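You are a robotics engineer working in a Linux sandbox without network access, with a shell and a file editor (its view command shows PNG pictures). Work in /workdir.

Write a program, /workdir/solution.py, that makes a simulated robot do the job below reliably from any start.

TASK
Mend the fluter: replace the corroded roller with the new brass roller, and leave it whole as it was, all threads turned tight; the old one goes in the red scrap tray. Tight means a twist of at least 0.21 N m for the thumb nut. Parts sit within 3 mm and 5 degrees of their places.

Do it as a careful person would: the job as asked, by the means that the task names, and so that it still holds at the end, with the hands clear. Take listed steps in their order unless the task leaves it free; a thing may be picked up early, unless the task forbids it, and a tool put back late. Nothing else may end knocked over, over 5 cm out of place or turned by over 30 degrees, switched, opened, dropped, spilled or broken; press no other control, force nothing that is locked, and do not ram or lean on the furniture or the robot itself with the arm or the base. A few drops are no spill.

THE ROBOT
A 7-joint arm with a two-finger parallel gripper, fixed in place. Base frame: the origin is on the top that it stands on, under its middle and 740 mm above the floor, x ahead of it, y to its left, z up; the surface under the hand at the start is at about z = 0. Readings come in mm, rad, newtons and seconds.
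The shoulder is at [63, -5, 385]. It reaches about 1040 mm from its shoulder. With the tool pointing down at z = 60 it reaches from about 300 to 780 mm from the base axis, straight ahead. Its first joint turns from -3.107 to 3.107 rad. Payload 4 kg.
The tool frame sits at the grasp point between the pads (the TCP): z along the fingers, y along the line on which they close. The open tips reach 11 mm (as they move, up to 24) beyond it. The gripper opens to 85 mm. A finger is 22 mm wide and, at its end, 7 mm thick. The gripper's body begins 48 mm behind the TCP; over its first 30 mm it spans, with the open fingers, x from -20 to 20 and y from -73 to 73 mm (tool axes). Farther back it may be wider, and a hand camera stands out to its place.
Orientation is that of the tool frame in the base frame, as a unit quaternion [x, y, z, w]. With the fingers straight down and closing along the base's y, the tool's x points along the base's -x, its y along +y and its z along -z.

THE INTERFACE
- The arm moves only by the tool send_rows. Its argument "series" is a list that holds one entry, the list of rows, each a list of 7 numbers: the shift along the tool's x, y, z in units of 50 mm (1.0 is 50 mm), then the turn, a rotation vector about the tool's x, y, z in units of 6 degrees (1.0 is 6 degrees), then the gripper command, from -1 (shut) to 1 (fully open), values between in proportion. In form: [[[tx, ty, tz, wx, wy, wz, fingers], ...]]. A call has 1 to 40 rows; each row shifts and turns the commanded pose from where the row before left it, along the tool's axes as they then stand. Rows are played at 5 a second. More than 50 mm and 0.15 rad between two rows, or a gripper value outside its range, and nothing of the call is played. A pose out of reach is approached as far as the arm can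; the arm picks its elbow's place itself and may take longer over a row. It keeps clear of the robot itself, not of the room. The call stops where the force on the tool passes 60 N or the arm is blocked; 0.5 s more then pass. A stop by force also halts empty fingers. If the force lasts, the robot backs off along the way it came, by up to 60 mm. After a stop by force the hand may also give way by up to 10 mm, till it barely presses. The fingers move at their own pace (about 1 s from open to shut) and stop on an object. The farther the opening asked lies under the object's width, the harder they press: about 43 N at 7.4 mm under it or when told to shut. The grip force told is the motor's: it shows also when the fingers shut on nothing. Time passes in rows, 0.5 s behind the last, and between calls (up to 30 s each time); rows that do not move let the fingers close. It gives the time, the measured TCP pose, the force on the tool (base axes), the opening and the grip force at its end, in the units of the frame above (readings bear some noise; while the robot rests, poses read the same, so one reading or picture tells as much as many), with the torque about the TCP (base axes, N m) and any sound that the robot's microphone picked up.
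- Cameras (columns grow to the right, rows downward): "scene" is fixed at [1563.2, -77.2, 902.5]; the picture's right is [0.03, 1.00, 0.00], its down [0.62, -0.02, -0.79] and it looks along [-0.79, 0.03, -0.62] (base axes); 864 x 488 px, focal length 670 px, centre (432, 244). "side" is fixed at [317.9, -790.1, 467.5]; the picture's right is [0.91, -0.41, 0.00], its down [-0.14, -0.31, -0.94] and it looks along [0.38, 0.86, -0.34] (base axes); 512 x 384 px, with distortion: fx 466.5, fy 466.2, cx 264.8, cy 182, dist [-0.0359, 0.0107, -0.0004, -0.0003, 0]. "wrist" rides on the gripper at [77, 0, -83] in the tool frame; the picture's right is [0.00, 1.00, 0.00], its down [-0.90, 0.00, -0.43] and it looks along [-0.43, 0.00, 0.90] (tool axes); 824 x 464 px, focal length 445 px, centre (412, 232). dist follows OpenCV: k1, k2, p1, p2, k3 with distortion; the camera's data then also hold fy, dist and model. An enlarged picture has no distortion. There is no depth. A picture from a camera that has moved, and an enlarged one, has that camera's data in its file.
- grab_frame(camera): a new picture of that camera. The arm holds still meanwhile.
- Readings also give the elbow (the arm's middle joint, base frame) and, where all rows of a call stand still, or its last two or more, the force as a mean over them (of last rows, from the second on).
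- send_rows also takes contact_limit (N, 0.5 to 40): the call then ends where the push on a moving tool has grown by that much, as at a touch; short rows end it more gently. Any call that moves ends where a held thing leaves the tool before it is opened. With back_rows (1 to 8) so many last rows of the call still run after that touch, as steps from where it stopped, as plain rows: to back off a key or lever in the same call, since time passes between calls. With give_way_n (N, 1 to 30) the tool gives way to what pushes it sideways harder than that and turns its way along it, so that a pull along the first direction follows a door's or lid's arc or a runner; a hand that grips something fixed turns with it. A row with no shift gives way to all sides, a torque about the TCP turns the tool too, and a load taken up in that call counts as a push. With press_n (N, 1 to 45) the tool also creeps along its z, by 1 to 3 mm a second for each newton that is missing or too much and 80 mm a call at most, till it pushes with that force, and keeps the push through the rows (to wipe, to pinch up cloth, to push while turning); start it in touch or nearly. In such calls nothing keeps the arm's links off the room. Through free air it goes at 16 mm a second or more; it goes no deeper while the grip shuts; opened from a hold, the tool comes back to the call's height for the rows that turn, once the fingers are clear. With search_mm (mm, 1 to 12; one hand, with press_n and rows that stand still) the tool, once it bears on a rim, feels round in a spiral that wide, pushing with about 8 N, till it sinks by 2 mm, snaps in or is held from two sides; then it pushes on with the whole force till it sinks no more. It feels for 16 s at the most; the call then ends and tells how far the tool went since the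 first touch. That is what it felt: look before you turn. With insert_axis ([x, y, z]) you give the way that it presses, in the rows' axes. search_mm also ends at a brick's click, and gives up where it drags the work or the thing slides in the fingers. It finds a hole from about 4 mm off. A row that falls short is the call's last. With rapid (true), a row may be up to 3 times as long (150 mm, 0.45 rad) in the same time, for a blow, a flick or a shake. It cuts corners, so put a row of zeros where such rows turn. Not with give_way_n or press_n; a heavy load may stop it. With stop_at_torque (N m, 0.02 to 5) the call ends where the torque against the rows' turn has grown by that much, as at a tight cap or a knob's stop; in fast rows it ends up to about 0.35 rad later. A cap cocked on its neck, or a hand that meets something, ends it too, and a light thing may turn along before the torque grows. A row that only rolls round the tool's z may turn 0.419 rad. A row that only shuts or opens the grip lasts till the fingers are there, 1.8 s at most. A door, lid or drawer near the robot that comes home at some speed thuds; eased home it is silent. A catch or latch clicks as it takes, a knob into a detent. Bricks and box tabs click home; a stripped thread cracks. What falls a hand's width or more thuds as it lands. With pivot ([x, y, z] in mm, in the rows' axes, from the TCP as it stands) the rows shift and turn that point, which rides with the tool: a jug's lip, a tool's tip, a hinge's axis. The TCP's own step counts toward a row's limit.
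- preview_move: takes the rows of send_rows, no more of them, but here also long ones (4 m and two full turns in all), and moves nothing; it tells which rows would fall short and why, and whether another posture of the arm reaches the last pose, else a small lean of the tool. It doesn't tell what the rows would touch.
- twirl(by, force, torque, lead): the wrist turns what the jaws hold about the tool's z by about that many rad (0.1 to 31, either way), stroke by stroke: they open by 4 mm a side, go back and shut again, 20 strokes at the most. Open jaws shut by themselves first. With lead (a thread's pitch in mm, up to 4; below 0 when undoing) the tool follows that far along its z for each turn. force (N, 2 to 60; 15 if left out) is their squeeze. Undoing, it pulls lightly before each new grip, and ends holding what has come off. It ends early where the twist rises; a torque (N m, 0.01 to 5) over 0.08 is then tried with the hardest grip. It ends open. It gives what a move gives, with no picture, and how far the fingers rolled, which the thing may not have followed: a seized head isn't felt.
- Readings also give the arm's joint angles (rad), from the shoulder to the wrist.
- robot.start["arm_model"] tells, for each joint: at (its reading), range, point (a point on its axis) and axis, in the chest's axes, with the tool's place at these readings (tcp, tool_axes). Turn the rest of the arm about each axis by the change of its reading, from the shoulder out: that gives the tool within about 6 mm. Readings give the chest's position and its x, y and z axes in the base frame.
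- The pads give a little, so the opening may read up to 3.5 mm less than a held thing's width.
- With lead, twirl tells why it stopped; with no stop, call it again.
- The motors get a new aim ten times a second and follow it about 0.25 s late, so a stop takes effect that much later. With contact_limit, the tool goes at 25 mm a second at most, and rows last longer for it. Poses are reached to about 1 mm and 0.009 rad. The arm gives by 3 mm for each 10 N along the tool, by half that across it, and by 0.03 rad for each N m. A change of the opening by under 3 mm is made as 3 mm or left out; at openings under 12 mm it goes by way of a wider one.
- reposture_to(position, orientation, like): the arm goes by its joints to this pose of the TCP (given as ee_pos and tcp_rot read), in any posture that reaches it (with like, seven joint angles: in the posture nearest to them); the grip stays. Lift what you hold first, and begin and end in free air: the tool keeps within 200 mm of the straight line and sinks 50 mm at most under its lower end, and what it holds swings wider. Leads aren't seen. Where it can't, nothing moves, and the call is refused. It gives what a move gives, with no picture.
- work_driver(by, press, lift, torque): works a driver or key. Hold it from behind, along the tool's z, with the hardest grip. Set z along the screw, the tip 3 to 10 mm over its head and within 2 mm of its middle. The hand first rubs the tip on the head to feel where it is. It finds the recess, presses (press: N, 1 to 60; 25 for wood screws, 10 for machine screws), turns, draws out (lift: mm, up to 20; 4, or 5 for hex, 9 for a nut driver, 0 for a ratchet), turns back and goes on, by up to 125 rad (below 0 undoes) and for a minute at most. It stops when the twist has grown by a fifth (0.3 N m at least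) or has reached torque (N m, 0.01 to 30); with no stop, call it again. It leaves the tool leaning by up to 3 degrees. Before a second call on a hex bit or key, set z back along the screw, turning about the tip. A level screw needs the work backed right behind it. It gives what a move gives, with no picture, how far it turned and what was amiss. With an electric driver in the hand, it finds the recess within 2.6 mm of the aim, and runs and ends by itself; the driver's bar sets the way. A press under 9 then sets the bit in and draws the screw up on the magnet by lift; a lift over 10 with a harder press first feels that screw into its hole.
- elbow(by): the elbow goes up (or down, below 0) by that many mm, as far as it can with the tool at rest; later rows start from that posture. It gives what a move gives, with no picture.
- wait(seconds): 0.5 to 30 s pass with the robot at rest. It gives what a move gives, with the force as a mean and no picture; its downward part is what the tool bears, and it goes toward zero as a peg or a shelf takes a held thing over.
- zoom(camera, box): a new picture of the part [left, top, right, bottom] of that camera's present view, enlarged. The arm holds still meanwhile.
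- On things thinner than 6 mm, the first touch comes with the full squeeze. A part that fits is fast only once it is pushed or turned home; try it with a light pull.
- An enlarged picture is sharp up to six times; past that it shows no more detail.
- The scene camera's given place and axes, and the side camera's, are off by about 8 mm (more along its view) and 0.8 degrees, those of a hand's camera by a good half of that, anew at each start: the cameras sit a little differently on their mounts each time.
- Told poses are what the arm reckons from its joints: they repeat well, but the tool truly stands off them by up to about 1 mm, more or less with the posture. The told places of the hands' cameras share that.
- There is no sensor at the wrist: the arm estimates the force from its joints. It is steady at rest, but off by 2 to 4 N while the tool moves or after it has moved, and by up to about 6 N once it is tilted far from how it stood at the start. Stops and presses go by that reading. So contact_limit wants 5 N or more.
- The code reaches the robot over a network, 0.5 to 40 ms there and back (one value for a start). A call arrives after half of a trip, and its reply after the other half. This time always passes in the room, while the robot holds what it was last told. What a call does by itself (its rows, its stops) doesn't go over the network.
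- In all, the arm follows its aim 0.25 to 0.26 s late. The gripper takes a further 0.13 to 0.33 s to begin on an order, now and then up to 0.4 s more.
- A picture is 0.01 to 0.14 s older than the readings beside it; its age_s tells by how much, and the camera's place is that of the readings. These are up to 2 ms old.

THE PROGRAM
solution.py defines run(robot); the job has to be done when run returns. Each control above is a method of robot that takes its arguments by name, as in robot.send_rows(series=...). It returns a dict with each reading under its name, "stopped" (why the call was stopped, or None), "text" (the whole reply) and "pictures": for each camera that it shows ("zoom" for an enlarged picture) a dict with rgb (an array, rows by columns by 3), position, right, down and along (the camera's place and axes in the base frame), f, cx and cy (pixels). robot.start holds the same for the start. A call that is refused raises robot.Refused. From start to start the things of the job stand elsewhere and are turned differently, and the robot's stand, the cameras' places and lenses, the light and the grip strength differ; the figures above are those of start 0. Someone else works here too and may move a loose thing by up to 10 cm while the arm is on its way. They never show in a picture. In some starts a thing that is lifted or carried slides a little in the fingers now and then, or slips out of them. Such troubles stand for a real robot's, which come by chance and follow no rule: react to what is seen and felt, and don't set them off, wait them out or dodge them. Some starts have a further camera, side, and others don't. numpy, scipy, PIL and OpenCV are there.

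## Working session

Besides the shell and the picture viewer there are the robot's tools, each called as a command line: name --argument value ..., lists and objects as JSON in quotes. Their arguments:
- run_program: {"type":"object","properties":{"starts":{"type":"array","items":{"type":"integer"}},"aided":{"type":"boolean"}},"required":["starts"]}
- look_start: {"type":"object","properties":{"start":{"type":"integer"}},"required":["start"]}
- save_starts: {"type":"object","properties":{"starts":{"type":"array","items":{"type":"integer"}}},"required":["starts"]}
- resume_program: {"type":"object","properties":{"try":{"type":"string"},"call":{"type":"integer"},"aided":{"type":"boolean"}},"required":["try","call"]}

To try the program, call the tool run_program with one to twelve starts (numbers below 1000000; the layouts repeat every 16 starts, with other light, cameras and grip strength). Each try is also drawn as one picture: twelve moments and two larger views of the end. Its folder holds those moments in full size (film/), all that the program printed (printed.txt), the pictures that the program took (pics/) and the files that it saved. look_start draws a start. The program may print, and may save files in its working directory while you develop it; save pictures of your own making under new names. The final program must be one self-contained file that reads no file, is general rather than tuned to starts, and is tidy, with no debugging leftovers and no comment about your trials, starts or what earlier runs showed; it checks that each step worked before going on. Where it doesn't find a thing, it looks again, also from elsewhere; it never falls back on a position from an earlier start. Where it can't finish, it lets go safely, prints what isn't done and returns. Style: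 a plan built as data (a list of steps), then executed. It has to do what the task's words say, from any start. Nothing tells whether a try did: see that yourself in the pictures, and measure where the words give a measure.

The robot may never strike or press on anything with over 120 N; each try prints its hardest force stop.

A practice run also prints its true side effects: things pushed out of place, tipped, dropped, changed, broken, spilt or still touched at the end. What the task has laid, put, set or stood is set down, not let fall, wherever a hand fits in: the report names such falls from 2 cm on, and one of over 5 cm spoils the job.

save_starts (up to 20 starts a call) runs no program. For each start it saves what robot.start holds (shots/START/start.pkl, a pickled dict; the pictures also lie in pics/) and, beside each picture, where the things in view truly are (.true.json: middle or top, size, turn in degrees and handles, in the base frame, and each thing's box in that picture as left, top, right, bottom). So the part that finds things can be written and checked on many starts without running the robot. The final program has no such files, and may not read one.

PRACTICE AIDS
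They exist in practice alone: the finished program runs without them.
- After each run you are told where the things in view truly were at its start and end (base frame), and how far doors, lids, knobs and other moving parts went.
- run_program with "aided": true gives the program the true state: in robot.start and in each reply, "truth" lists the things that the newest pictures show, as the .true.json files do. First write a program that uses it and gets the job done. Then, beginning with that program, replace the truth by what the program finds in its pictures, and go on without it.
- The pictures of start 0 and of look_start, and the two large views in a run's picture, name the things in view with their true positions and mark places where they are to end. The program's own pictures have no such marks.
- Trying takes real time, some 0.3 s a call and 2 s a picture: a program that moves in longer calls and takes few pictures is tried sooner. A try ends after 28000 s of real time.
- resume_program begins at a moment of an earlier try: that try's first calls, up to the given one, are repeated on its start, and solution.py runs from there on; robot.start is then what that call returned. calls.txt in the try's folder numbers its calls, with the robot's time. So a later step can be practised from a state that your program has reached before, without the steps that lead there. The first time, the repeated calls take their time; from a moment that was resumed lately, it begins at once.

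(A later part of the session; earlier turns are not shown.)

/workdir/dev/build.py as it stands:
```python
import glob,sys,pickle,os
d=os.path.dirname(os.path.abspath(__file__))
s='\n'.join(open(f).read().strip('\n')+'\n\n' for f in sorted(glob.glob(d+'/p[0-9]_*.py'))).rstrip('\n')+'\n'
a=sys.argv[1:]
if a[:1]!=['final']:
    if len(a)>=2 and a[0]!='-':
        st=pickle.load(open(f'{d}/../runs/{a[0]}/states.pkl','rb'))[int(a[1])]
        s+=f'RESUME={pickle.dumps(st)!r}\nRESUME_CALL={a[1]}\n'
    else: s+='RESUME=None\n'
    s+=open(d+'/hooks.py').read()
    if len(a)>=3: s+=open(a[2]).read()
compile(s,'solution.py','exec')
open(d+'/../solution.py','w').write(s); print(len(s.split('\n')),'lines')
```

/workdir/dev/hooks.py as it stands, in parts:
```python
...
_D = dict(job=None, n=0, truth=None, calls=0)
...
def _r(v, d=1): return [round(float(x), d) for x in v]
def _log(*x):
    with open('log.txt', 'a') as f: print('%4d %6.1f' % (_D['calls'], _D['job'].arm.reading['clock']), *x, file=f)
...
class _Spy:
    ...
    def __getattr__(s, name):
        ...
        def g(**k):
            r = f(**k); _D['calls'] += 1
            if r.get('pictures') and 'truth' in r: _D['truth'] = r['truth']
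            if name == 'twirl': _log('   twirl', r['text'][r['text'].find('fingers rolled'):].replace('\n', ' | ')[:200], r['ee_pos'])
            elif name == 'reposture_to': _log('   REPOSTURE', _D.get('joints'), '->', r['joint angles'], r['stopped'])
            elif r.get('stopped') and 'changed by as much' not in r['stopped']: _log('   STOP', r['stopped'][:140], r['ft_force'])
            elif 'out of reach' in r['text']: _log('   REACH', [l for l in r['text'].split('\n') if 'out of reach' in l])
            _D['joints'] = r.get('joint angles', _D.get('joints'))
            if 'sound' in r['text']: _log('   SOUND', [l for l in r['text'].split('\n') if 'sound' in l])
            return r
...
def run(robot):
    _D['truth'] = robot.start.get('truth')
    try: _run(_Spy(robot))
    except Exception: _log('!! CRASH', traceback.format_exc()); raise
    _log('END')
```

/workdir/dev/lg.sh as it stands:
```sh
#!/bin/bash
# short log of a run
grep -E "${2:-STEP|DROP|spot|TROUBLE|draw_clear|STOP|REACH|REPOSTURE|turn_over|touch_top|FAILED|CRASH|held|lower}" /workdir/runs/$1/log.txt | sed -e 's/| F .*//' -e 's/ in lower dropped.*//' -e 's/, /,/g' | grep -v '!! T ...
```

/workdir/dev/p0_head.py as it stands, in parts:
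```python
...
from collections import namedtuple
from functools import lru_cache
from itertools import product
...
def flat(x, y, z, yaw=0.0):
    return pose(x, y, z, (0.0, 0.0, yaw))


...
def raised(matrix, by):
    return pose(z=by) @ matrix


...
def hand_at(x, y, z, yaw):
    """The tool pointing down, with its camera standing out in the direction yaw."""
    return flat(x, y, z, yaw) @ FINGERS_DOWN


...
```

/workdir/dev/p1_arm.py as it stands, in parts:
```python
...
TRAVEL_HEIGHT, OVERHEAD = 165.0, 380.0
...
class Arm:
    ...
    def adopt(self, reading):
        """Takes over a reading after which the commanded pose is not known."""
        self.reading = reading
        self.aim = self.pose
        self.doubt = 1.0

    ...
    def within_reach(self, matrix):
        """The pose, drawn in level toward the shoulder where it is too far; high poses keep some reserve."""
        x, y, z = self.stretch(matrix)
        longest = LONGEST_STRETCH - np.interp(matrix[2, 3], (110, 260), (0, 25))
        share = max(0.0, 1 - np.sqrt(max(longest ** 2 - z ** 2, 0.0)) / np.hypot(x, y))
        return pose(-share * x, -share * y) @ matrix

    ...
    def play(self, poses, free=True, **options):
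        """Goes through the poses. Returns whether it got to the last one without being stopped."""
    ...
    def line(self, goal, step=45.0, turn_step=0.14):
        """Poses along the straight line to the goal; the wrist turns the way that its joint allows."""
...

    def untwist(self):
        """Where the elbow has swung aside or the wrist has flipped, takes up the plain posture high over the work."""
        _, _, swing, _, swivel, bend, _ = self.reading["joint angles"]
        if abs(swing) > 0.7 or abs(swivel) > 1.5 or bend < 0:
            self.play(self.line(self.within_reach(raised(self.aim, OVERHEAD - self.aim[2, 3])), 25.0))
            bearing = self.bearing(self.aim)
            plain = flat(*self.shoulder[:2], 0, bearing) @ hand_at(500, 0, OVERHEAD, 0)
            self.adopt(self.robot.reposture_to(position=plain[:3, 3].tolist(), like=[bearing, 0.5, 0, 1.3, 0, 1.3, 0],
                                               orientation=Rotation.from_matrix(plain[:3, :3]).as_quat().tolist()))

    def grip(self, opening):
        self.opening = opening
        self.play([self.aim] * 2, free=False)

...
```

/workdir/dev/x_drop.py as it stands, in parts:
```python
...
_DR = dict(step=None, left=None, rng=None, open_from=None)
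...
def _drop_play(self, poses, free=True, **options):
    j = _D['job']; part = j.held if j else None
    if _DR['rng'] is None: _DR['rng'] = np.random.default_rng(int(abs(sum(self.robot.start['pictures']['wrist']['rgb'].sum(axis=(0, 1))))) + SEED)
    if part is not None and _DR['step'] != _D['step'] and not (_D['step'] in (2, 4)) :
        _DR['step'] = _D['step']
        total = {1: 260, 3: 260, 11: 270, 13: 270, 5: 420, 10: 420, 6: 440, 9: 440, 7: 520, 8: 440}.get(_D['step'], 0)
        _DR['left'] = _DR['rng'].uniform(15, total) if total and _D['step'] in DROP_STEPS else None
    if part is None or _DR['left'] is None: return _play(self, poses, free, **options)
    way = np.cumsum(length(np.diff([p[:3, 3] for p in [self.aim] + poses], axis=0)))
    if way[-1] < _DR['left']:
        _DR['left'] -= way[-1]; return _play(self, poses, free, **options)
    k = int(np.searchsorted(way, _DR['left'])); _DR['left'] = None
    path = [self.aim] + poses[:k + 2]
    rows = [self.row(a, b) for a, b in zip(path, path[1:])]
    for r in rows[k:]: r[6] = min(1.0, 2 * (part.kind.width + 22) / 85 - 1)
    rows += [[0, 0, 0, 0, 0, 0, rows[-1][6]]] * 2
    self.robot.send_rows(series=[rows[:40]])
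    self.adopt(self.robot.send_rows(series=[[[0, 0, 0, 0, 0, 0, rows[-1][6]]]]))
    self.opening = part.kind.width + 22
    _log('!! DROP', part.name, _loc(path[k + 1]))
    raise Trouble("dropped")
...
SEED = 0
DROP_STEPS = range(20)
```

View /workdir/runs/019_start2/film.png

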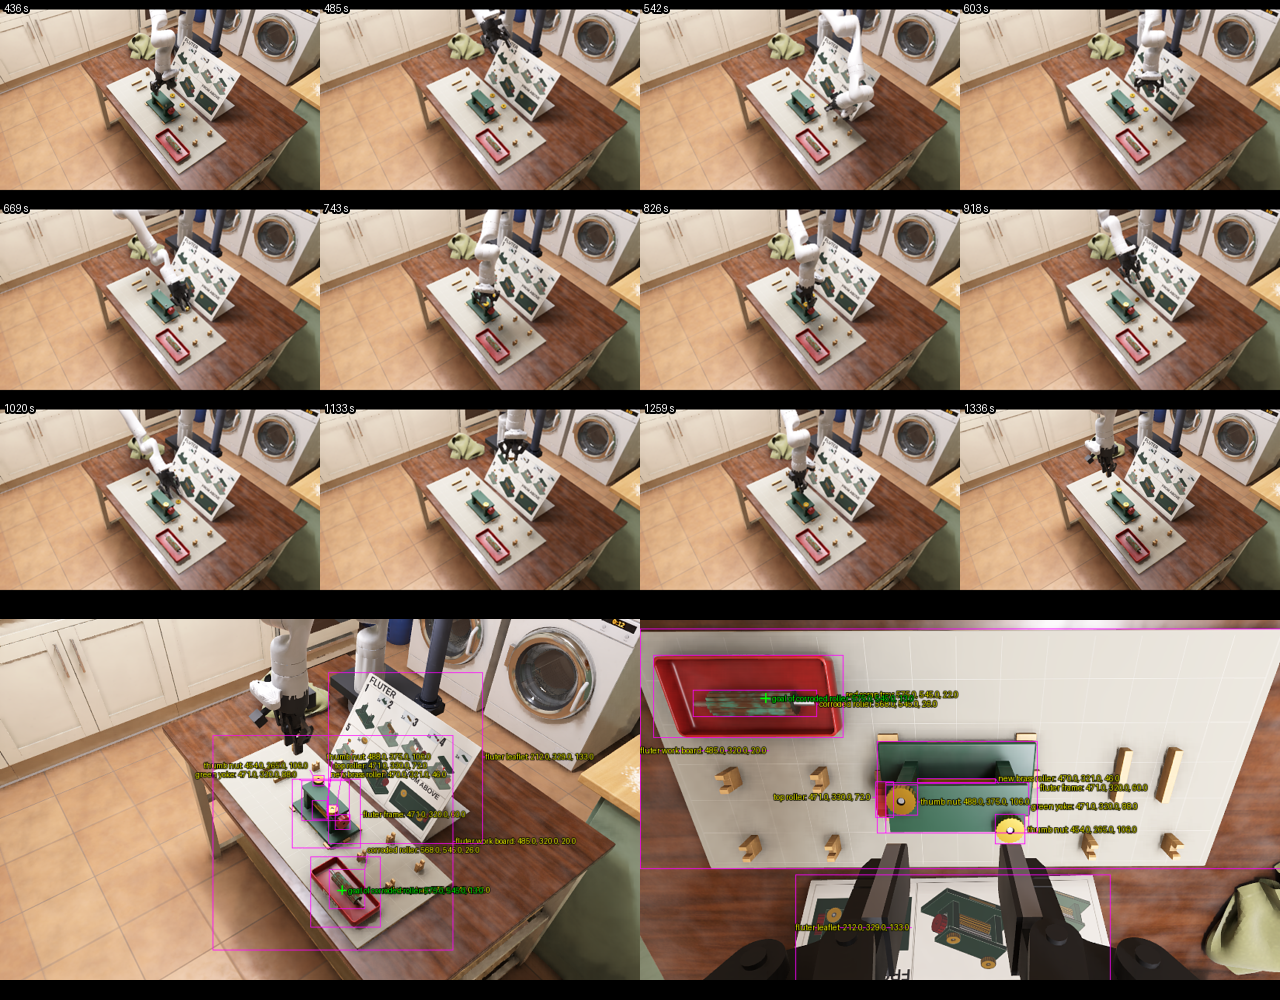

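```bash
cd /workdir; grep -n -i "refus\|reposture" runs/019_start2/calls.txt | head; sed -n '250,258p' runs/019_start2/calls.txt; awk '$1>=245 && $1<=270' runs/019_start2/log.txt | cut -c1-200; echo; awk '$1>=456 && $1<=540' runs/019_start2/log.txt | cut -c1-200
```

```text
264:264 493.1 s reposture_to
283:283 534.3 s reposture_to
297:297 575.5 s reposture_to
320:320 627.9 s reposture_to
343:343 681.5 s reposture_to
436:436 924.9 s reposture_to
450:450 963.2 s reposture_to
470:470 1000.5 s reposture_to
492:492 1040.1 s reposture_to
509:509 1074.6 s reposture_to
250 456.3 s send_rows
251 457.9 s send_rows
252 460.4 s send_rows
253 462.7 s send_rows
254 463.5 s send_rows
255 466.6 s send_rows
256 474.4 s send_rows
257 475.6 s send_rows
258 476.8 s send_rows
 245  442.1   inspect knob-side nut 0.96 [46.9, 103.5, 23.0, -0.0, -0.0] ERR [0.0, -0.9, 0.0] yaw 1.0 tilt 0 | F [0.1, -1.0, 0.0, -0.1] ERR [0.2, -1.3, 0.0] yaw -0.1 
 245  442.1     grasp cost 4.2 clash -1.8 [-7.4, -0.0, 21.4, 54.7] open 43.4 lean 55
 248  452.3     feel False [4.6, 103.4, 50.4, -0.0, 54.5] goal z 52.7 [-1.4, -2.0, 0.8]
 249  454.8     feel False [34.0, 103.9, 31.1, -0.0, 54.5] goal z 32.5 [-0.9, -3.6, -0.4]
 250  456.3     grip 30.0 43.8 [33.9, 103.6, 31.7, -0.0, 54.6]
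 254  463.5 !! TROUBLE in lower the hand would have to lean too far [33.0, 103.9, 379.3, -0.0, 54.5] 30.0
 256  474.4     feel True [46.1, 105.3, 31.6, 0.0, 54.7] goal z -0.0 [-1.4, -2.2, 0.9]
 264  485.2    REPOSTURE [0.169, 0.251, -0.073, 2.161, 1.881, -0.96, -0.906] -> [0.787, 0.48, -0.044, 1.312, 0.021, 1.351, -0.017] None
 270  498.4   spot knob-side nut 2 0.97 [58.8, 104.8, 23.8, -89.9, 0.0] up 1.00 ERR [-0.0, -0.6, 0.8] yaw -89.0 tilt 0

 456  968.0   spot far nut 2 0.91 [89.2, 103.5, 9.8, -90.0, 0.0] up -1.00 ERR [0.4, -0.9, 0.8] yaw 75.0 tilt 180
 459  972.8   inspect far nut 0.96 [89.5, 103.4, 9.9, -90.0, -0.2] ERR [0.7, -1.0, 0.9] yaw 75.0 tilt 180 | F [-0.1, -1.0, 0.1, -0.0] ERR [-0.1, -0.3, 0.1] yaw -0.0
 459  972.8     grasp cost 3.5 clash -1.9 [-11.2, -0.0, 23.4, 55.0] open 43.4 lean 54
 461  981.6     feel False [47.7, 103.5, 52.8, 0.2, 54.2] goal z 52.9 [-1.3, -3.4, 1.2]
 462  983.9     feel False [76.5, 103.0, 32.8, -0.1, 54.5] goal z 32.6 [-2.1, -2.5, 0.2]
 463  985.6 !! TROUBLE in close_on the far nut is not between the fingers [75.5, 103.6, 32.7, -0.5, 54.5] 0.0
 470  995.5    REPOSTURE [-0.518, 0.89, -1.559, 2.073, 0.644, 0.326, 0.368] -> [0.873, 0.476, -0.024, 1.318, 0.01, 1.344, -0.002] None
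 477 1006.2   spot far nut 2 0.94 [11.1, 104.4, 10.4, -90.0, -0.0] up -1.00 ERR [0.3, -1.0, 1.4] yaw 77.0 tilt 180
 480 1010.7   inspect far nut 0.96 [11.6, 104.5, 10.4, -90.0, -0.1] ERR [0.8, -0.8, 1.4] yaw 77.0 tilt 180 | F [-0.1, -0.8, 0.1, -0.0] ERR [0.0, -0.1, 0.1] yaw -0.1 
 480 1010.7     grasp cost 4.8 clash -1.3 [-11.2, -0.0, 21.4, 55.0] open 43.4 lean 54
 482 1019.6     feel False [-27.4, 103.6, 51.5, 0.1, 54.3] goal z 52.3 [-2.6, -2.4, 0.1]
 483 1021.9     feel False [0.7, 104.2, 31.8, 0.2, 54.3] goal z 32.0 [-1.2, -2.6, 0.0]
 484 1023.5     grip 29.3 43.7 [0.4, 104.1, 31.8, 0.3, 54.4]
 487 1027.5    STOP stopped in row 9: the held thing left the tool; the commanded pose is now the measured one [-1.4, -2.1, -0.8]
 487 1030.0 !! TROUBLE in turn_over the part slipped out of the fingers [-0.6, 104.5, 380.5, 0.2, 54.2] 0.0
 492 1034.2    REPOSTURE [-0.761, 1.007, -1.707, 2.142, 0.642, 0.468, 0.464] -> [0.759, 0.478, -0.033, 1.316, 0.017, 1.346, -0.009] None
 498 1045.1   spot far nut 2 0.92 [11.0, 103.2, 10.2, 90.0, -0.0] up -1.00 ERR [0.2, -1.2, 1.2] yaw 71.0 tilt 180
 501 1049.6   inspect far nut 0.95 [11.5, 103.3, 10.2, 90.0, 0.2] ERR [0.8, -1.1, 1.2] yaw 71.0 tilt 180 | F [-0.0, -1.0, 0.1, -0.0] ERR [0.1, -0.4, 0.1] yaw -0.1 
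 501 1049.6     grasp cost 4.8 clash -1.0 [-11.2, -0.0, 21.4, 55.1] open 43.4 lean 54
 503 1058.5     feel False [-27.3, 103.9, 51.2, -0.1, 54.5] goal z 52.1 [-1.3, -2.6, 1.2]
 504 1060.9     feel False [0.3, 102.7, 31.9, -0.1, 54.5] goal z 31.7 [-1.4, -2.8, 0.4]
 505 1062.6     grip 29.3 43.3 [0.0, 103.3, 31.9, -0.1, 54.5]
 509 1069.2    REPOSTURE [-0.707, 0.995, -1.689, 2.133, 0.689, 0.44, 0.396] -> [0.787, 0.476, -0.031, 1.318, 0.017, 1.346, -0.016] None
 511 1082.2     feel False [107.8, 106.2, 54.5, 0.1, -35.1] goal z 54.8 [1.4, 0.0, -1.4]
 512 1086.2     feel True [107.0, 104.5, 35.5, 0.1, -35.1] goal z 31.8 [0.6, 0.0, -1.4]
 514 1088.8   turn_over [106.9, 105.0, 34.8, -0.0, -34.9] [85.6, 104.6, 24.3, 130.5, -89.8] up 0.00 [1.09, 1.4, -0.07, 0.66, 0.32, 1.66, 0.38]
 521 1097.6   spot far nut 2 0.68 [85.4, 104.0, 24.4, -1.2, -80.4] up -0.17 ERR [2.5, -0.9, 1.6] yaw 89.8 tilt 90
 524 1103.2   spot far nut 3 0.69 [91.6, 104.8, 7.5, -90.0, 0.0] up -1.00 ERR [1.8, 0.4, -9.5] yaw 1.0 tilt 90
 527 1108.0   inspect far nut 0.66 [91.2, 104.5, 7.5, -90.0, -0.2] ERR [1.3, 0.1, -9.5] yaw 1.0 tilt 90 | F [-0.3, -1.1, 0.1, -0.0] ERR [-0.2, -0.4, 0.1] yaw -0.1
 527 1108.0     grasp cost 7.9 clash 0.5 [-11.2, -0.0, 23.4, 55.0] open 43.4 lean 55
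 529 1116.7     feel False [49.9, 104.3, 49.4, 0.0, 54.4] goal z 50.5 [-1.2, -1.7, 0.5]
 530 1119.0     feel False [77.0, 103.6, 30.8, 0.0, 54.5] goal z 30.2 [-1.3, -5.5, 4.8]
 531 1121.0     grip 28.8 43.4 [78.2, 104.1, 31.7, 0.4, 54.8]
 535 1127.5    REPOSTURE [-0.454, 0.867, -1.511, 2.054, 0.635, 0.29, 0.358] -> [0.89, 0.48, -0.037, 1.312, 0.016, 1.349, -0.007] None
 537 1141.0     feel False [108.1, 104.7, 56.3, -0.4, -35.1] goal z 56.4 [-0.4, 0.3, -1.4]
 538 1144.8     feel False [108.0, 104.5, 34.7, 0.1, -35.2] goal z 33.4 [-0.3, 1.7, 1.0]
 540 1147.2   turn_over [108.1, 105.0, 36.4, -0.0, -35.0] [85.5, 104.0, 21.4, -113.0, -89.9] up 0.00 [1.1, 1.4, -0.05, 0.65, 0.3, 1.65, 0.39]
```

```bash
cd /workdir/dev; python3 - <<'E'
s=open('p1_arm.py').read()
old=s[s.index('    def untwist(self):'):s.index('    def grip(self, opening):')]
new='''    def untwist(self):
        """Where the elbow has swung aside or the wrist has flipped, takes up the plain posture high over the work."""
        _, _, swing, _, swivel, bend, _ = self.reading["joint angles"]
        if abs(swing) < 1.25 and abs(swivel) < 1.5 and bend > 0:
            return
        self.play(self.line(self.within_reach(raised(self.aim, OVERHEAD - self.aim[2, 3])), 25.0))
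        bearing = self.bearing(self.aim)
        plain = flat(*self.shoulder[:2], 0, bearing) @ hand_at(500, 0, OVERHEAD, 0)
        with suppress(self.robot.Refused):
            self.adopt(self.robot.reposture_to(position=plain[:3, 3].tolist(), like=[bearing, 0.5, 0, 1.3, 0, 1.3, 0],
                                               orientation=Rotation.from_matrix(plain[:3, :3]).as_quat().tolist()))

'''
s=s.replace(old,new)
open('p1_arm.py','w').write(s)
s=open('p0_head.py').read()
s=s.replace("from functools import","from contextlib import suppress\nfrom functools import")
open('p0_head.py','w').write(s)
s=open('hooks.py').read()
s=s.replace("            r = f(**k); _D['calls'] += 1\n","""            try: r = f(**k)
            except s.Refused as e:
                _log('   REFUSED', name, str(e)[:300]); raise
            _D['calls'] += 1
            if 'joint angles' in r:
                a = np.array(r['joint angles']); _D['lo'] = np.minimum(_D.get('lo', a), a); _D['hi'] = np.maximum(_D.get('hi', a), a)
""")
s=s.replace("_log('END')","_log('END', _r(_D['lo'], 2), _r(_D['hi'], 2))")
open('hooks.py','w').write(s)
s=open('x_drop.py').read()
s=s.replace("if total and _D['step'] in DROP_STEPS else None","if total and _DR['rng'].uniform() < CHANCE else None").replace("DROP_STEPS = range(20)","CHANCE = 0.3")
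open('x_drop.py','w').write(s)
E
sed -i 's/REACH|REPOSTURE/REACH|REFUSED|REPOSTURE/' lg.sh; python3 build.py - - x_drop.py
```

```text
1714 lines
```

run_program --starts '[0,1,3,9,10,14,15,20]' --aided true

```text
start 0: the program ran to its end; ended at 1046 s after 531 calls; force stops 0; side effects: none; picture: runs/020_start0/film.png
truly, at the start (base frame, mm): new brass roller middle [722.0, 49.0, 33.0], turned 45.0 degrees; top roller middle [565.0, -99.0, 72.0], turned 45.0 degrees; green yoke middle [559.0, -106.0, 88.0], turned 45.0 degrees; thumb nut middle [508.0, -133.0, 106.0], turned 45.0 degrees; thumb nut middle [610.0, -79.0, 106.0], turned 45.0 degrees; corroded roller middle [558.0, -106.0, 46.0], turned 45.0 degrees; red scrap tray top [792.0, -21.0, 13.0], turned 45.0 degrees; fluter leaflet middle [353.0, 88.0, 133.0], turned 40.0 degrees
truly, at the end (base frame, mm): new brass roller middle [559.0, -106.0, 46.0], turned 45.0 degrees; top roller middle [567.0, -99.0, 72.0], turned 45.0 degrees; green yoke middle [559.0, -107.0, 88.0], turned 45.0 degrees; thumb nut middle [508.0, -133.0, 106.0], turned 87.0 degrees; thumb nut middle [610.0, -79.0, 106.0], turned 20.0 degrees; corroded roller middle [781.0, -24.0, 26.0], turned 45.0 degrees; red scrap tray top [792.0, -21.0, 13.0], turned 45.0 degrees; fluter frame middle [559.0, -106.0, 60.0], turned 45.0 degrees; fluter work board middle [569.0, -117.0, 20.0], turned 45.0 degrees; red scrap tray middle [792.0, -21.0, 22.0], turned 45.0 degrees; fluter leaflet middle [353.0, 88.0, 133.0], turned 40.0 degrees
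The fluter is mended, and the corroded roller lies in the scrap tray.

start 1: the program ran to its end; ended at 889 s after 426 calls; force stops 0; side effects: none; picture: runs/020_start1/film.png
truly, at the start (base frame, mm): new brass roller middle [476.0, 545.0, 33.0], turned 90.0 degrees; top roller middle [469.0, 329.0, 72.0], turned 90.0 degrees; green yoke middle [470.0, 320.0, 88.0], turned 90.0 degrees; thumb nut middle [453.0, 265.0, 106.0], turned 90.0 degrees; thumb nut middle [487.0, 375.0, 106.0], turned 90.0 degrees; corroded roller middle [470.0, 320.0, 46.0], turned 90.0 degrees; red scrap tray top [575.0, 545.0, 13.0], turned 90.0 degrees; fluter leaflet middle [186.0, 332.0, 133.0], turned 95.0 degrees; fluter frame middle [470.0, 320.0, 60.0], turned 90.0 degrees
truly, at the end (base frame, mm): new brass roller middle [469.0, 320.0, 46.0], turned 90.0 degrees; top roller middle [470.0, 331.0, 72.0], turned 90.0 degrees; green yoke middle [470.0, 322.0, 88.0], turned 90.0 degrees; thumb nut middle [453.0, 266.0, 106.0], turned -30.0 degrees; thumb nut middle [487.0, 376.0, 106.0], turned 73.0 degrees; corroded roller middle [579.0, 536.0, 26.0], turned 91.0 degrees; red scrap tray top [575.0, 545.0, 13.0], turned 90.0 degrees; fluter frame middle [470.0, 321.0, 60.0], turned 90.0 degrees; fluter work board middle [485.0, 320.0, 20.0], turned 90.0 degrees; red scrap tray middle [575.0, 545.0, 22.0], turned 90.0 degrees; fluter leaflet middle [186.0, 332.0, 133.0], turned 95.0 degrees
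The fluter is mended, and the corroded roller lies in the scrap tray.

start 3: the program ran to its end; ended at 405 s after 182 calls; force stops 0; side effects: none; picture: runs/020_start3/film.png
truly, at the start (base frame, mm): new brass roller middle [375.0, 156.0, 33.0], turned 135.0 degrees; top roller middle [523.0, -1.0, 72.0], turned 135.0 degrees; green yoke middle [530.0, -7.0, 88.0], turned 135.0 degrees; thumb nut middle [557.0, -58.0, 106.0], turned 135.0 degrees; thumb nut middle [503.0, 44.0, 106.0], turned 135.0 degrees; corroded roller middle [530.0, -7.0, 46.0], turned 135.0 degrees; red scrap tray top [487.0, 200.0, 13.0], turned 131.0 degrees; fluter frame middle [530.0, -7.0, 60.0], turned 135.0 degrees; fluter work board middle [541.0, 4.0, 20.0], turned 135.0 degrees; fluter leaflet middle [360.0, -240.0, 133.0], turned 142.0 degrees; red scrap tray middle [487.0, 200.0, 22.0], turned 131.0 degrees
truly, at the end (base frame, mm): new brass roller middle [375.0, 156.0, 33.0], turned 135.0 degrees; top roller middle [523.0, 0.0, 72.0], turned 135.0 degrees; green yoke middle [531.0, -7.0, 88.0], turned 135.0 degrees; thumb nut middle [500.0, -108.0, 16.0], turned 82.0 degrees; thumb nut middle [424.0, -50.0, 16.0], turned 92.0 degrees; corroded roller middle [530.0, -7.0, 46.0], turned 135.0 degrees; red scrap tray top [487.0, 200.0, 13.0], turned 131.0 degrees; fluter frame middle [531.0, -7.0, 60.0], turned 135.0 degrees; fluter leaflet middle [360.0, -240.0, 133.0], turned 142.0 degrees; fluter work board middle [541.0, 4.0, 20.0], turned 135.0 degrees; red scrap tray middle [487.0, 200.0, 22.0], turned 131.0 degrees
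Stopped: the arm does not reach far enough. Not done:
  move far nut: far mat
  move yoke: bars
  move top roller: left cradle
  move corroded roller: scrap tray
  move brass roller: lower bearings
  move top roller: upper bearings
  move yoke: top of the frame
  move knob-side nut: knob-side stud
  tighten knob-side nut: knob-side stud
  move far nut: far stud
  tighten far nut: far stud
  confirm corroded roller: scrap tray
  withdraw

start 9: the program ran to its end; ended at 2243 s after 1191 calls; force stops 0; side effects: none; picture: runs/020_start9/film.png
truly, at the start (base frame, mm): new brass roller middle [375.0, 227.0, 33.0], turned 135.0 degrees; top roller middle [523.0, 70.0, 72.0], turned 135.0 degrees; green yoke middle [530.0, 64.0, 88.0], turned 135.0 degrees; thumb nut middle [557.0, 13.0, 106.0], turned 135.0 degrees; thumb nut middle [503.0, 115.0, 106.0], turned 135.0 degrees; corroded roller middle [530.0, 63.0, 46.0], turned 135.0 degrees; red scrap tray top [432.0, 305.0, 13.0], turned -54.0 degrees; fluter frame middle [530.0, 64.0, 60.0], turned 135.0 degrees; fluter work board middle [541.0, 74.0, 20.0], turned 135.0 degrees; fluter leaflet middle [353.0, -177.0, 133.0], turned 129.0 degrees; red scrap tray middle [432.0, 305.0, 22.0], turned -54.0 degrees
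truly, at the end (base frame, mm): new brass roller middle [532.0, 65.0, 46.0], turned 135.0 degrees; top roller middle [525.0, 71.0, 72.0], turned 135.0 degrees; green yoke middle [532.0, 64.0, 88.0], turned 135.0 degrees; thumb nut middle [474.0, -97.0, 7.0], turned 150.0 degrees; thumb nut middle [505.0, 115.0, 106.0], turned 116.0 degrees; corroded roller middle [433.0, 304.0, 26.0], turned 126.0 degrees; red scrap tray top [433.0, 306.0, 13.0], turned -54.0 degrees; fluter leaflet middle [353.0, -177.0, 133.0], turned 129.0 degrees; fluter frame middle [532.0, 65.0, 60.0], turned 135.0 degrees; fluter work board middle [542.0, 75.0, 20.0], turned 135.0 degrees; red scrap tray middle [433.0, 306.0, 22.0], turned -54.0 degrees
Stopped: the fingers do not get round the far nut. Not done:
  move far nut: far stud
  tighten far nut: far stud
  confirm corroded roller: scrap tray
  withdraw

start 10: the program ran to its end; ended at 937 s after 453 calls; force stops 0; side effects: none; picture: runs/020_start10/film.png
truly, at the start (base frame, mm): new brass roller middle [446.0, 156.0, 33.0], turned 135.0 degrees; top roller middle [594.0, -1.0, 72.0], turned 135.0 degrees; green yoke middle [601.0, -7.0, 88.0], turned 135.0 degrees; thumb nut middle [628.0, -58.0, 106.0], turned 135.0 degrees; thumb nut middle [574.0, 44.0, 106.0], turned 135.0 degrees; corroded roller middle [601.0, -7.0, 46.0], turned 135.0 degrees; red scrap tray top [522.0, 210.0, 13.0], turned 121.0 degrees; fluter leaflet middle [479.0, -261.0, 133.0], turned 137.0 degrees; fluter frame middle [601.0, -7.0, 60.0], turned 135.0 degrees; fluter work board middle [612.0, 4.0, 20.0], turned 135.0 degrees; red scrap tray middle [522.0, 210.0, 22.0], turned 121.0 degrees
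truly, at the end (base frame, mm): new brass roller middle [602.0, -7.0, 46.0], turned 135.0 degrees; top roller middle [595.0, 1.0, 72.0], turned 135.0 degrees; green yoke middle [601.0, -5.0, 88.0], turned 135.0 degrees; thumb nut middle [629.0, -57.0, 106.0], turned -31.0 degrees; thumb nut middle [575.0, 45.0, 106.0], turned -154.0 degrees; corroded roller middle [524.0, 211.0, 26.0], turned 121.0 degrees; red scrap tray top [522.0, 210.0, 13.0], turned 121.0 degrees; fluter frame middle [602.0, -6.0, 60.0], turned 135.0 degrees; fluter work board middle [612.0, 4.0, 20.0], turned 135.0 degrees; red scrap tray middle [522.0, 210.0, 22.0], turned 121.0 degrees; fluter leaflet middle [479.0, -261.0, 133.0], turned 137.0 degrees
The fluter is mended, and the corroded roller lies in the scrap tray.

start 14: the program ran to its end; ended at 391 s after 204 calls; force stops 0; side effects: none; picture: runs/020_start14/film.png
truly, at the start (base frame, mm): new brass roller middle [722.0, 49.0, 33.0], turned 45.0 degrees; top roller middle [565.0, -99.0, 72.0], turned 45.0 degrees; green yoke middle [559.0, -106.0, 88.0], turned 45.0 degrees; thumb nut middle [508.0, -133.0, 106.0], turned 45.0 degrees; thumb nut middle [610.0, -79.0, 106.0], turned 45.0 degrees; corroded roller middle [558.0, -106.0, 46.0], turned 45.0 degrees; red scrap tray top [798.0, -5.0, 13.0], turned 48.0 degrees; fluter leaflet middle [359.0, 70.0, 133.0], turned 45.0 degrees; fluter frame middle [559.0, -106.0, 60.0], turned 45.0 degrees; fluter work board middle [569.0, -117.0, 20.0], turned 45.0 degrees; red scrap tray middle [798.0, -5.0, 22.0], turned 48.0 degrees
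truly, at the end (base frame, mm): new brass roller middle [722.0, 49.0, 33.0], turned 45.0 degrees; top roller middle [565.0, -99.0, 72.0], turned 45.0 degrees; green yoke middle [481.0, -176.0, 61.0], turned 39.0 degrees; thumb nut middle [452.0, -64.0, 16.0], turned 36.0 degrees; thumb nut middle [515.0, -1.0, 16.0], turned 54.0 degrees; corroded roller middle [558.0, -106.0, 46.0], turned 45.0 degrees; red scrap tray top [798.0, -5.0, 13.0], turned 48.0 degrees; fluter frame middle [559.0, -106.0, 60.0], turned 45.0 degrees; fluter work board middle [569.0, -117.0, 20.0], turned 45.0 degrees; red scrap tray middle [798.0, -5.0, 22.0], turned 48.0 degrees; fluter leaflet middle [359.0, 70.0, 133.0], turned 45.0 degrees
Stopped: the yoke has fallen over. Not done:
  move yoke: bars
  move top roller: left cradle
  move corroded roller: scrap tray
  move brass roller: lower bearings
  move top roller: upper bearings
  move yoke: top of the frame
  move knob-side nut: knob-side stud
  tighten knob-side nut: knob-side stud
  move far nut: far stud
  tighten far nut: far stud
  confirm corroded roller: scrap tray
  withdraw

start 15: the program ran to its end; ended at 860 s after 415 calls; force stops 0; side effects: none; picture: runs/020_start15/film.png
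truly, at the start (base frame, mm): new brass roller middle [476.0, 545.0, 33.0], turned 90.0 degrees; top roller middle [469.0, 329.0, 72.0], turned 90.0 degrees; green yoke middle [470.0, 320.0, 88.0], turned 90.0 degrees; thumb nut middle [453.0, 265.0, 106.0], turned 90.0 degrees; thumb nut middle [487.0, 375.0, 106.0], turned 90.0 degrees; corroded roller middle [470.0, 320.0, 46.0], turned 90.0 degrees; red scrap tray top [575.0, 545.0, 13.0], turned 90.0 degrees; fluter frame middle [470.0, 320.0, 60.0], turned 90.0 degrees; fluter work board middle [485.0, 320.0, 20.0], turned 90.0 degrees; fluter leaflet middle [203.0, 278.0, 133.0], turned 88.0 degrees
truly, at the end (base frame, mm): new brass roller middle [469.0, 321.0, 46.0], turned 90.0 degrees; top roller middle [471.0, 330.0, 72.0], turned 90.0 degrees; green yoke middle [470.0, 320.0, 88.0], turned 90.0 degrees; thumb nut middle [453.0, 265.0, 106.0], turned 31.0 degrees; thumb nut middle [487.0, 375.0, 106.0], turned -93.0 degrees; corroded roller middle [577.0, 535.0, 26.0], turned 90.0 degrees; red scrap tray top [575.0, 545.0, 13.0], turned 90.0 degrees; fluter frame middle [470.0, 320.0, 60.0], turned 90.0 degrees; fluter work board middle [485.0, 320.0, 20.0], turned 90.0 degrees; red scrap tray middle [575.0, 545.0, 22.0], turned 90.0 degrees; fluter leaflet middle [203.0, 278.0, 133.0], turned 88.0 degrees
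The fluter is mended, and the corroded roller lies in the scrap tray.

start 20: the program ran to its end; ended at 944 s after 449 calls; force stops 0; side effects: none; picture: runs/020_start20/film.png
truly, at the start (base frame, mm): new brass roller middle [476.0, 545.0, 33.0], turned 90.0 degrees; top roller middle [469.0, 329.0, 72.0], turned 90.0 degrees; green yoke middle [470.0, 320.0, 88.0], turned 90.0 degrees; thumb nut middle [453.0, 265.0, 106.0], turned 90.0 degrees; thumb nut middle [487.0, 375.0, 106.0], turned 90.0 degrees; corroded roller middle [470.0, 320.0, 46.0], turned 90.0 degrees; red scrap tray top [583.0, 410.0, 13.0], turned 89.0 degrees; fluter leaflet middle [197.0, 302.0, 133.0], turned 94.0 degrees; fluter frame middle [470.0, 320.0, 60.0], turned 90.0 degrees
truly, at the end (base frame, mm): new brass roller middle [470.0, 320.0, 46.0], turned 90.0 degrees; top roller middle [471.0, 331.0, 72.0], turned 90.0 degrees; green yoke middle [470.0, 320.0, 88.0], turned 90.0 degrees; thumb nut middle [453.0, 265.0, 106.0], turned 57.0 degrees; thumb nut middle [487.0, 375.0, 106.0], turned 7.0 degrees; corroded roller middle [585.0, 411.0, 26.0], turned 89.0 degrees; red scrap tray top [583.0, 410.0, 13.0], turned 89.0 degrees; fluter frame middle [470.0, 320.0, 60.0], turned 90.0 degrees; red scrap tray middle [583.0, 410.0, 22.0], turned 89.0 degrees; fluter work board middle [485.0, 320.0, 20.0], turned 90.0 degrees; fluter leaflet middle [197.0, 302.0, 133.0], turned 94.0 degrees
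The fluter is mended, and the corroded roller lies in the scrap tray.
```

```bash
cd /workdir; for s in 3 14; do echo "=== $s"; dev/lg.sh 020_start$s 'STEP|DROP|spot|TROUBLE|draw_clear|STOP|REACH|REFUSED|REPOSTURE|turn_over|FAILED|CRASH|END|inspect' | tail -32; done
```

```text
=== 3
 126 280.3 inspect far nut 0.99 [-49.8,92.5,8.9,45.1,0.3] ERR [0.0,-0.9,-0.1] yaw -81.9 tilt 180 
 127 280.3 REACH ['out of reach,approached as far as the arm can: row 7 (row 7: joint 4 at its end (1 is at the shoulder); short by 3.0 mm and 0.07 ra
 128 283.2 REACH ['out of reach,approached as far as the arm can: row 1 (row 1: joint 4 at its end (1 is at the shoulder); short by 4.0 mm and 0.087 r
 128 284.0 !! TROUBLE in reach_for the arm does not reach far enough [-22.1,100.1,166.0,-160.3,38.6] 43.0
 133 290.1 REPOSTURE [-1.082,0.953,-2.063,2.225,-1.679,-1.632,1.417] -> [-0.216,0.476,0.002,1.318,-0.002,1.344,0.005] None
 137 302.4 inspect far nut 0.98 [-49.8,92.5,8.8,45.1,0.3] ERR [0.0,-0.9,-0.2] yaw -81.9 tilt 180 
 138 302.4 REACH ['out of reach,approached as far as the arm can: row 7 (row 7: joint 4 at its end (1 is at the shoulder); short by 3.0 mm and 0.07 ra
 139 305.1 REACH ['out of reach,approached as far as the arm can: row 1 (row 1: joint 4 at its end (1 is at the shoulder); short by 4.0 mm and 0.087 r
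 139 305.9 !! TROUBLE in reach_for the arm does not reach far enough [-22.0,100.5,165.8,-160.2,38.4] 44.1
 144 314.1 REPOSTURE [-1.091,0.948,-2.063,2.229,-1.681,-1.62,1.422] -> [-0.23,0.476,-0.021,1.314,0.007,1.349,-0.005] None
 147 327.4 inspect far nut 0.98 [-49.6,92.2,8.7,45.1,0.3] ERR [0.3,-1.2,-0.3] yaw -81.9 tilt 180 
 148 327.4 REACH ['out of reach,approached as far as the arm can: row 7 (row 7: joint 4 at its end (1 is at the shoulder); short by 3.0 mm and 0.07 ra
 149 330.3 REACH ['out of reach,approached as far as the arm can: row 1 (row 1: joint 4 at its end (1 is at the shoulder); short by 4.0 mm and 0.087 r
 149 331.0 !! TROUBLE in reach_for the arm does not reach far enough [-23.1,100.1,165.4,-160.1,38.6] 44.1
 154 337.2 REPOSTURE [-1.089,0.948,-2.061,2.227,-1.681,-1.621,1.426] -> [-0.223,0.476,-0.01,1.318,0.0,1.344,0.003] None
 157 349.9 inspect far nut 0.99 [-49.7,92.4,8.7,45.1,0.1] ERR [0.2,-1.0,-0.3] yaw -81.9 tilt 180 
 158 349.9 REACH ['out of reach,approached as far as the arm can: row 7 (row 7: joint 4 at its end (1 is at the shoulder); short by 3.0 mm and 0.07 ra
 159 352.8 REACH ['out of reach,approached as far as the arm can: row 1 (row 1: joint 4 at its end (1 is at the shoulder); short by 4.0 mm and 0.087 r
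 159 353.6 !! TROUBLE in reach_for the arm does not reach far enough [-21.4,100.5,165.3,-160.4,38.3] 44.1
 164 359.6 REPOSTURE [-1.079,0.949,-2.066,2.234,-1.677,-1.637,1.407] -> [-0.222,0.475,-0.01,1.319,0.005,1.346,0.002] None
 167 371.9 inspect far nut 0.99 [-49.7,92.2,8.6,45.1,0.1] ERR [0.1,-1.2,-0.4] yaw -81.9 tilt 180 
 168 371.9 REACH ['out of reach,approached as far as the arm can: row 7 (row 7: joint 4 at its end (1 is at the shoulder); short by 3.0 mm and 0.07 ra
 169 374.6 REACH ['out of reach,approached as far as the arm can: row 1 (row 1: joint 4 at its end (1 is at the shoulder); short by 4.0 mm and 0.087 r
 169 375.4 !! TROUBLE in reach_for the arm does not reach far enough [-21.6,100.1,165.5,-160.4,38.4] 44.1
 174 383.3 REPOSTURE [-1.094,0.937,-2.051,2.225,-1.681,-1.604,1.422] -> [-0.229,0.478,-0.016,1.316,0.003,1.347,0.0] None
 177 394.7 inspect far nut 0.99 [-49.8,92.4,8.6,45.1,-0.0] ERR [0.1,-1.0,-0.4] yaw -81.9 tilt 180 
 178 394.7 REACH ['out of reach,approached as far as the arm can: row 7 (row 7: joint 4 at its end (1 is at the shoulder); short by 3.0 mm and 0.07 ra
 179 397.7 REACH ['out of reach,approached as far as the arm can: row 1 (row 1: joint 4 at its end (1 is at the shoulder); short by 4.0 mm and 0.087 r
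 179 398.5 !! TROUBLE in reach_for the arm does not reach far enough [-22.6,99.8,165.5,-160.3,38.5] 44.1
 179 398.5 !! FAILED the arm does not reach far enough
 179 398.5 STEP 5 recover [-0.1,0.6,-0.0,2.5,-0.4,-0.7,0.0]
 182 405.0 END [-1.11,0.47,-2.07,1.21,-1.68,-1.69,-2.63] [0.71,1.32,1.02,2.53,1.06,1.35,1.83]
=== 14
 51 128.5 !! TROUBLE in lower the part slipped out of the fingers [44.5,105.4,166.3,-45.2,0.0] 0.0
 61 137.7 spot knob-side nut 2 0.96 [43.6,98.6,23.4,135.1,-0.0] up 1.00 ERR [-0.8,-0.1,0.4] yaw -54.0 tilt 0
 65 145.7 inspect knob-side nut 0.97 [44.2,98.8,23.4,135.1,-0.0] ERR [-0.2,0.1,0.4] yaw -54.0 tilt 0 
 80 170.2 inspect knob-side nut 0.98 [43.9,105.4,23.0,-0.0,-0.0] ERR [-0.5,-0.5,0.0] yaw -9.1 tilt 0 
 80 170.2 STEP 3 unscrew far nut [-0.3,0.8,-0.4,1.8,0.6,0.6,-0.5]
 84 174.3 inspect far nut 0.89 [-54.9,16.8,113.0,-0.1,-0.0] ERR [-0.5,0.4,0.0] yaw -0.2 tilt 0 
 120 275.2 STEP 4 move far nut far mat [-0.9,0.9,-1.0,1.7,0.9,1.0,1.7]
 131 294.4 inspect far nut 0.99 [-45.7,104.8,23.0,-0.0,-0.0] ERR [-0.2,-0.1,0.0] yaw 8.9 tilt 0 
 131 294.4 STEP 5 move yoke bars [-0.4,0.8,-0.3,2.0,0.5,0.4,-0.5]
 135 298.5 inspect yoke 0.78 [0.8,-0.0,99.2,0.1,0.0] ERR [0.0,0.3,0.4] yaw -0.0 tilt 0 
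 142 309.9 !! DROP yoke [-77.8,-1.7,165.0,0.1,-0.0]
 152 321.3 spot yoke 2 0.54 [17.0,10.5,113.7,-3.6,-1.2] up 1.00 ERR [120.7,5.4,41.9] yaw 2.3 tilt 47
 155 331.0 spot yoke 3 0.66 [23.9,-22.0,12.0,-1.0,-0.0] up -1.00 ERR [127.8,-27.0,-38.2] yaw 4.9 tilt 47
 158 343.7 spot yoke 4 0.40 [23.9,-22.0,12.0,-1.0,-0.0] up -1.00 ERR [127.8,-27.0,-38.2] yaw 4.9 tilt 47
 162 355.0 spot yoke 4 0.79 [21.4,-22.7,11.9,0.4,3.9] up -1.00 ERR [124.5,-28.3,-38.4] yaw 6.3 tilt 47
 165 364.4 inspect yoke 0.71 [22.4,-23.0,12.2,-0.6,3.6] ERR [125.7,-28.5,-38.1] yaw 5.3 tilt 47 
 165 364.4 !! TROUBLE in take the yoke has fallen over [21.5,-22.7,164.4,-56.6,0.1] 83.2
 171 368.4 inspect yoke 0.79 [23.5,-22.8,12.3,-0.6,3.3] ERR [126.8,-28.3,-38.0] yaw 5.2 tilt 47 
 171 368.4 !! TROUBLE in take the yoke has fallen over [22.0,-22.8,165.1,-56.6,0.1] 83.2
 177 372.6 inspect yoke 0.79 [23.7,-22.9,12.3,-0.6,3.2] ERR [127.0,-28.3,-38.0] yaw 5.3 tilt 47 
 177 372.6 !! TROUBLE in take the yoke has fallen over [23.8,-22.4,165.3,-56.1,0.1] 83.2
 183 376.6 inspect yoke 0.79 [23.9,-22.9,12.3,-1.1,3.2] ERR [127.2,-28.4,-37.9] yaw 4.8 tilt 47 
 183 376.6 !! TROUBLE in take the yoke has fallen over [23.7,-22.3,164.5,-56.1,0.0] 83.2
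 189 380.6 inspect yoke 0.78 [24.1,-23.1,12.3,-0.6,3.3] ERR [127.4,-28.5,-37.9] yaw 5.2 tilt 47 
 189 380.6 !! TROUBLE in take the yoke has fallen over [23.9,-22.7,164.8,-56.1,0.0] 83.2
 195 384.6 inspect yoke 0.80 [24.2,-23.1,12.3,-0.6,3.4] ERR [127.4,-28.5,-37.9] yaw 5.2 tilt 47 
 195 384.6 !! TROUBLE in take the yoke has fallen over [24.2,-23.2,164.9,-56.1,0.0] 83.2
 201 388.6 inspect yoke 0.81 [24.2,-23.1,12.3,-0.6,3.4] ERR [127.5,-28.5,-38.0] yaw 5.2 tilt 47 
 201 388.6 !! TROUBLE in take the yoke has fallen over [24.4,-22.6,165.3,-56.1,0.0] 83.2
 201 388.6 !! FAILED the yoke has fallen over
 201 388.6 STEP 6 recover [-0.4,0.8,-0.4,1.5,0.4,0.9,-0.3]
 204 391.4 END [-0.94,0.55,-1.21,0.56,-1.01,0.27,-2.23] [0.38,1.18,1.06,2.03,1.22,1.58,2.45]
```

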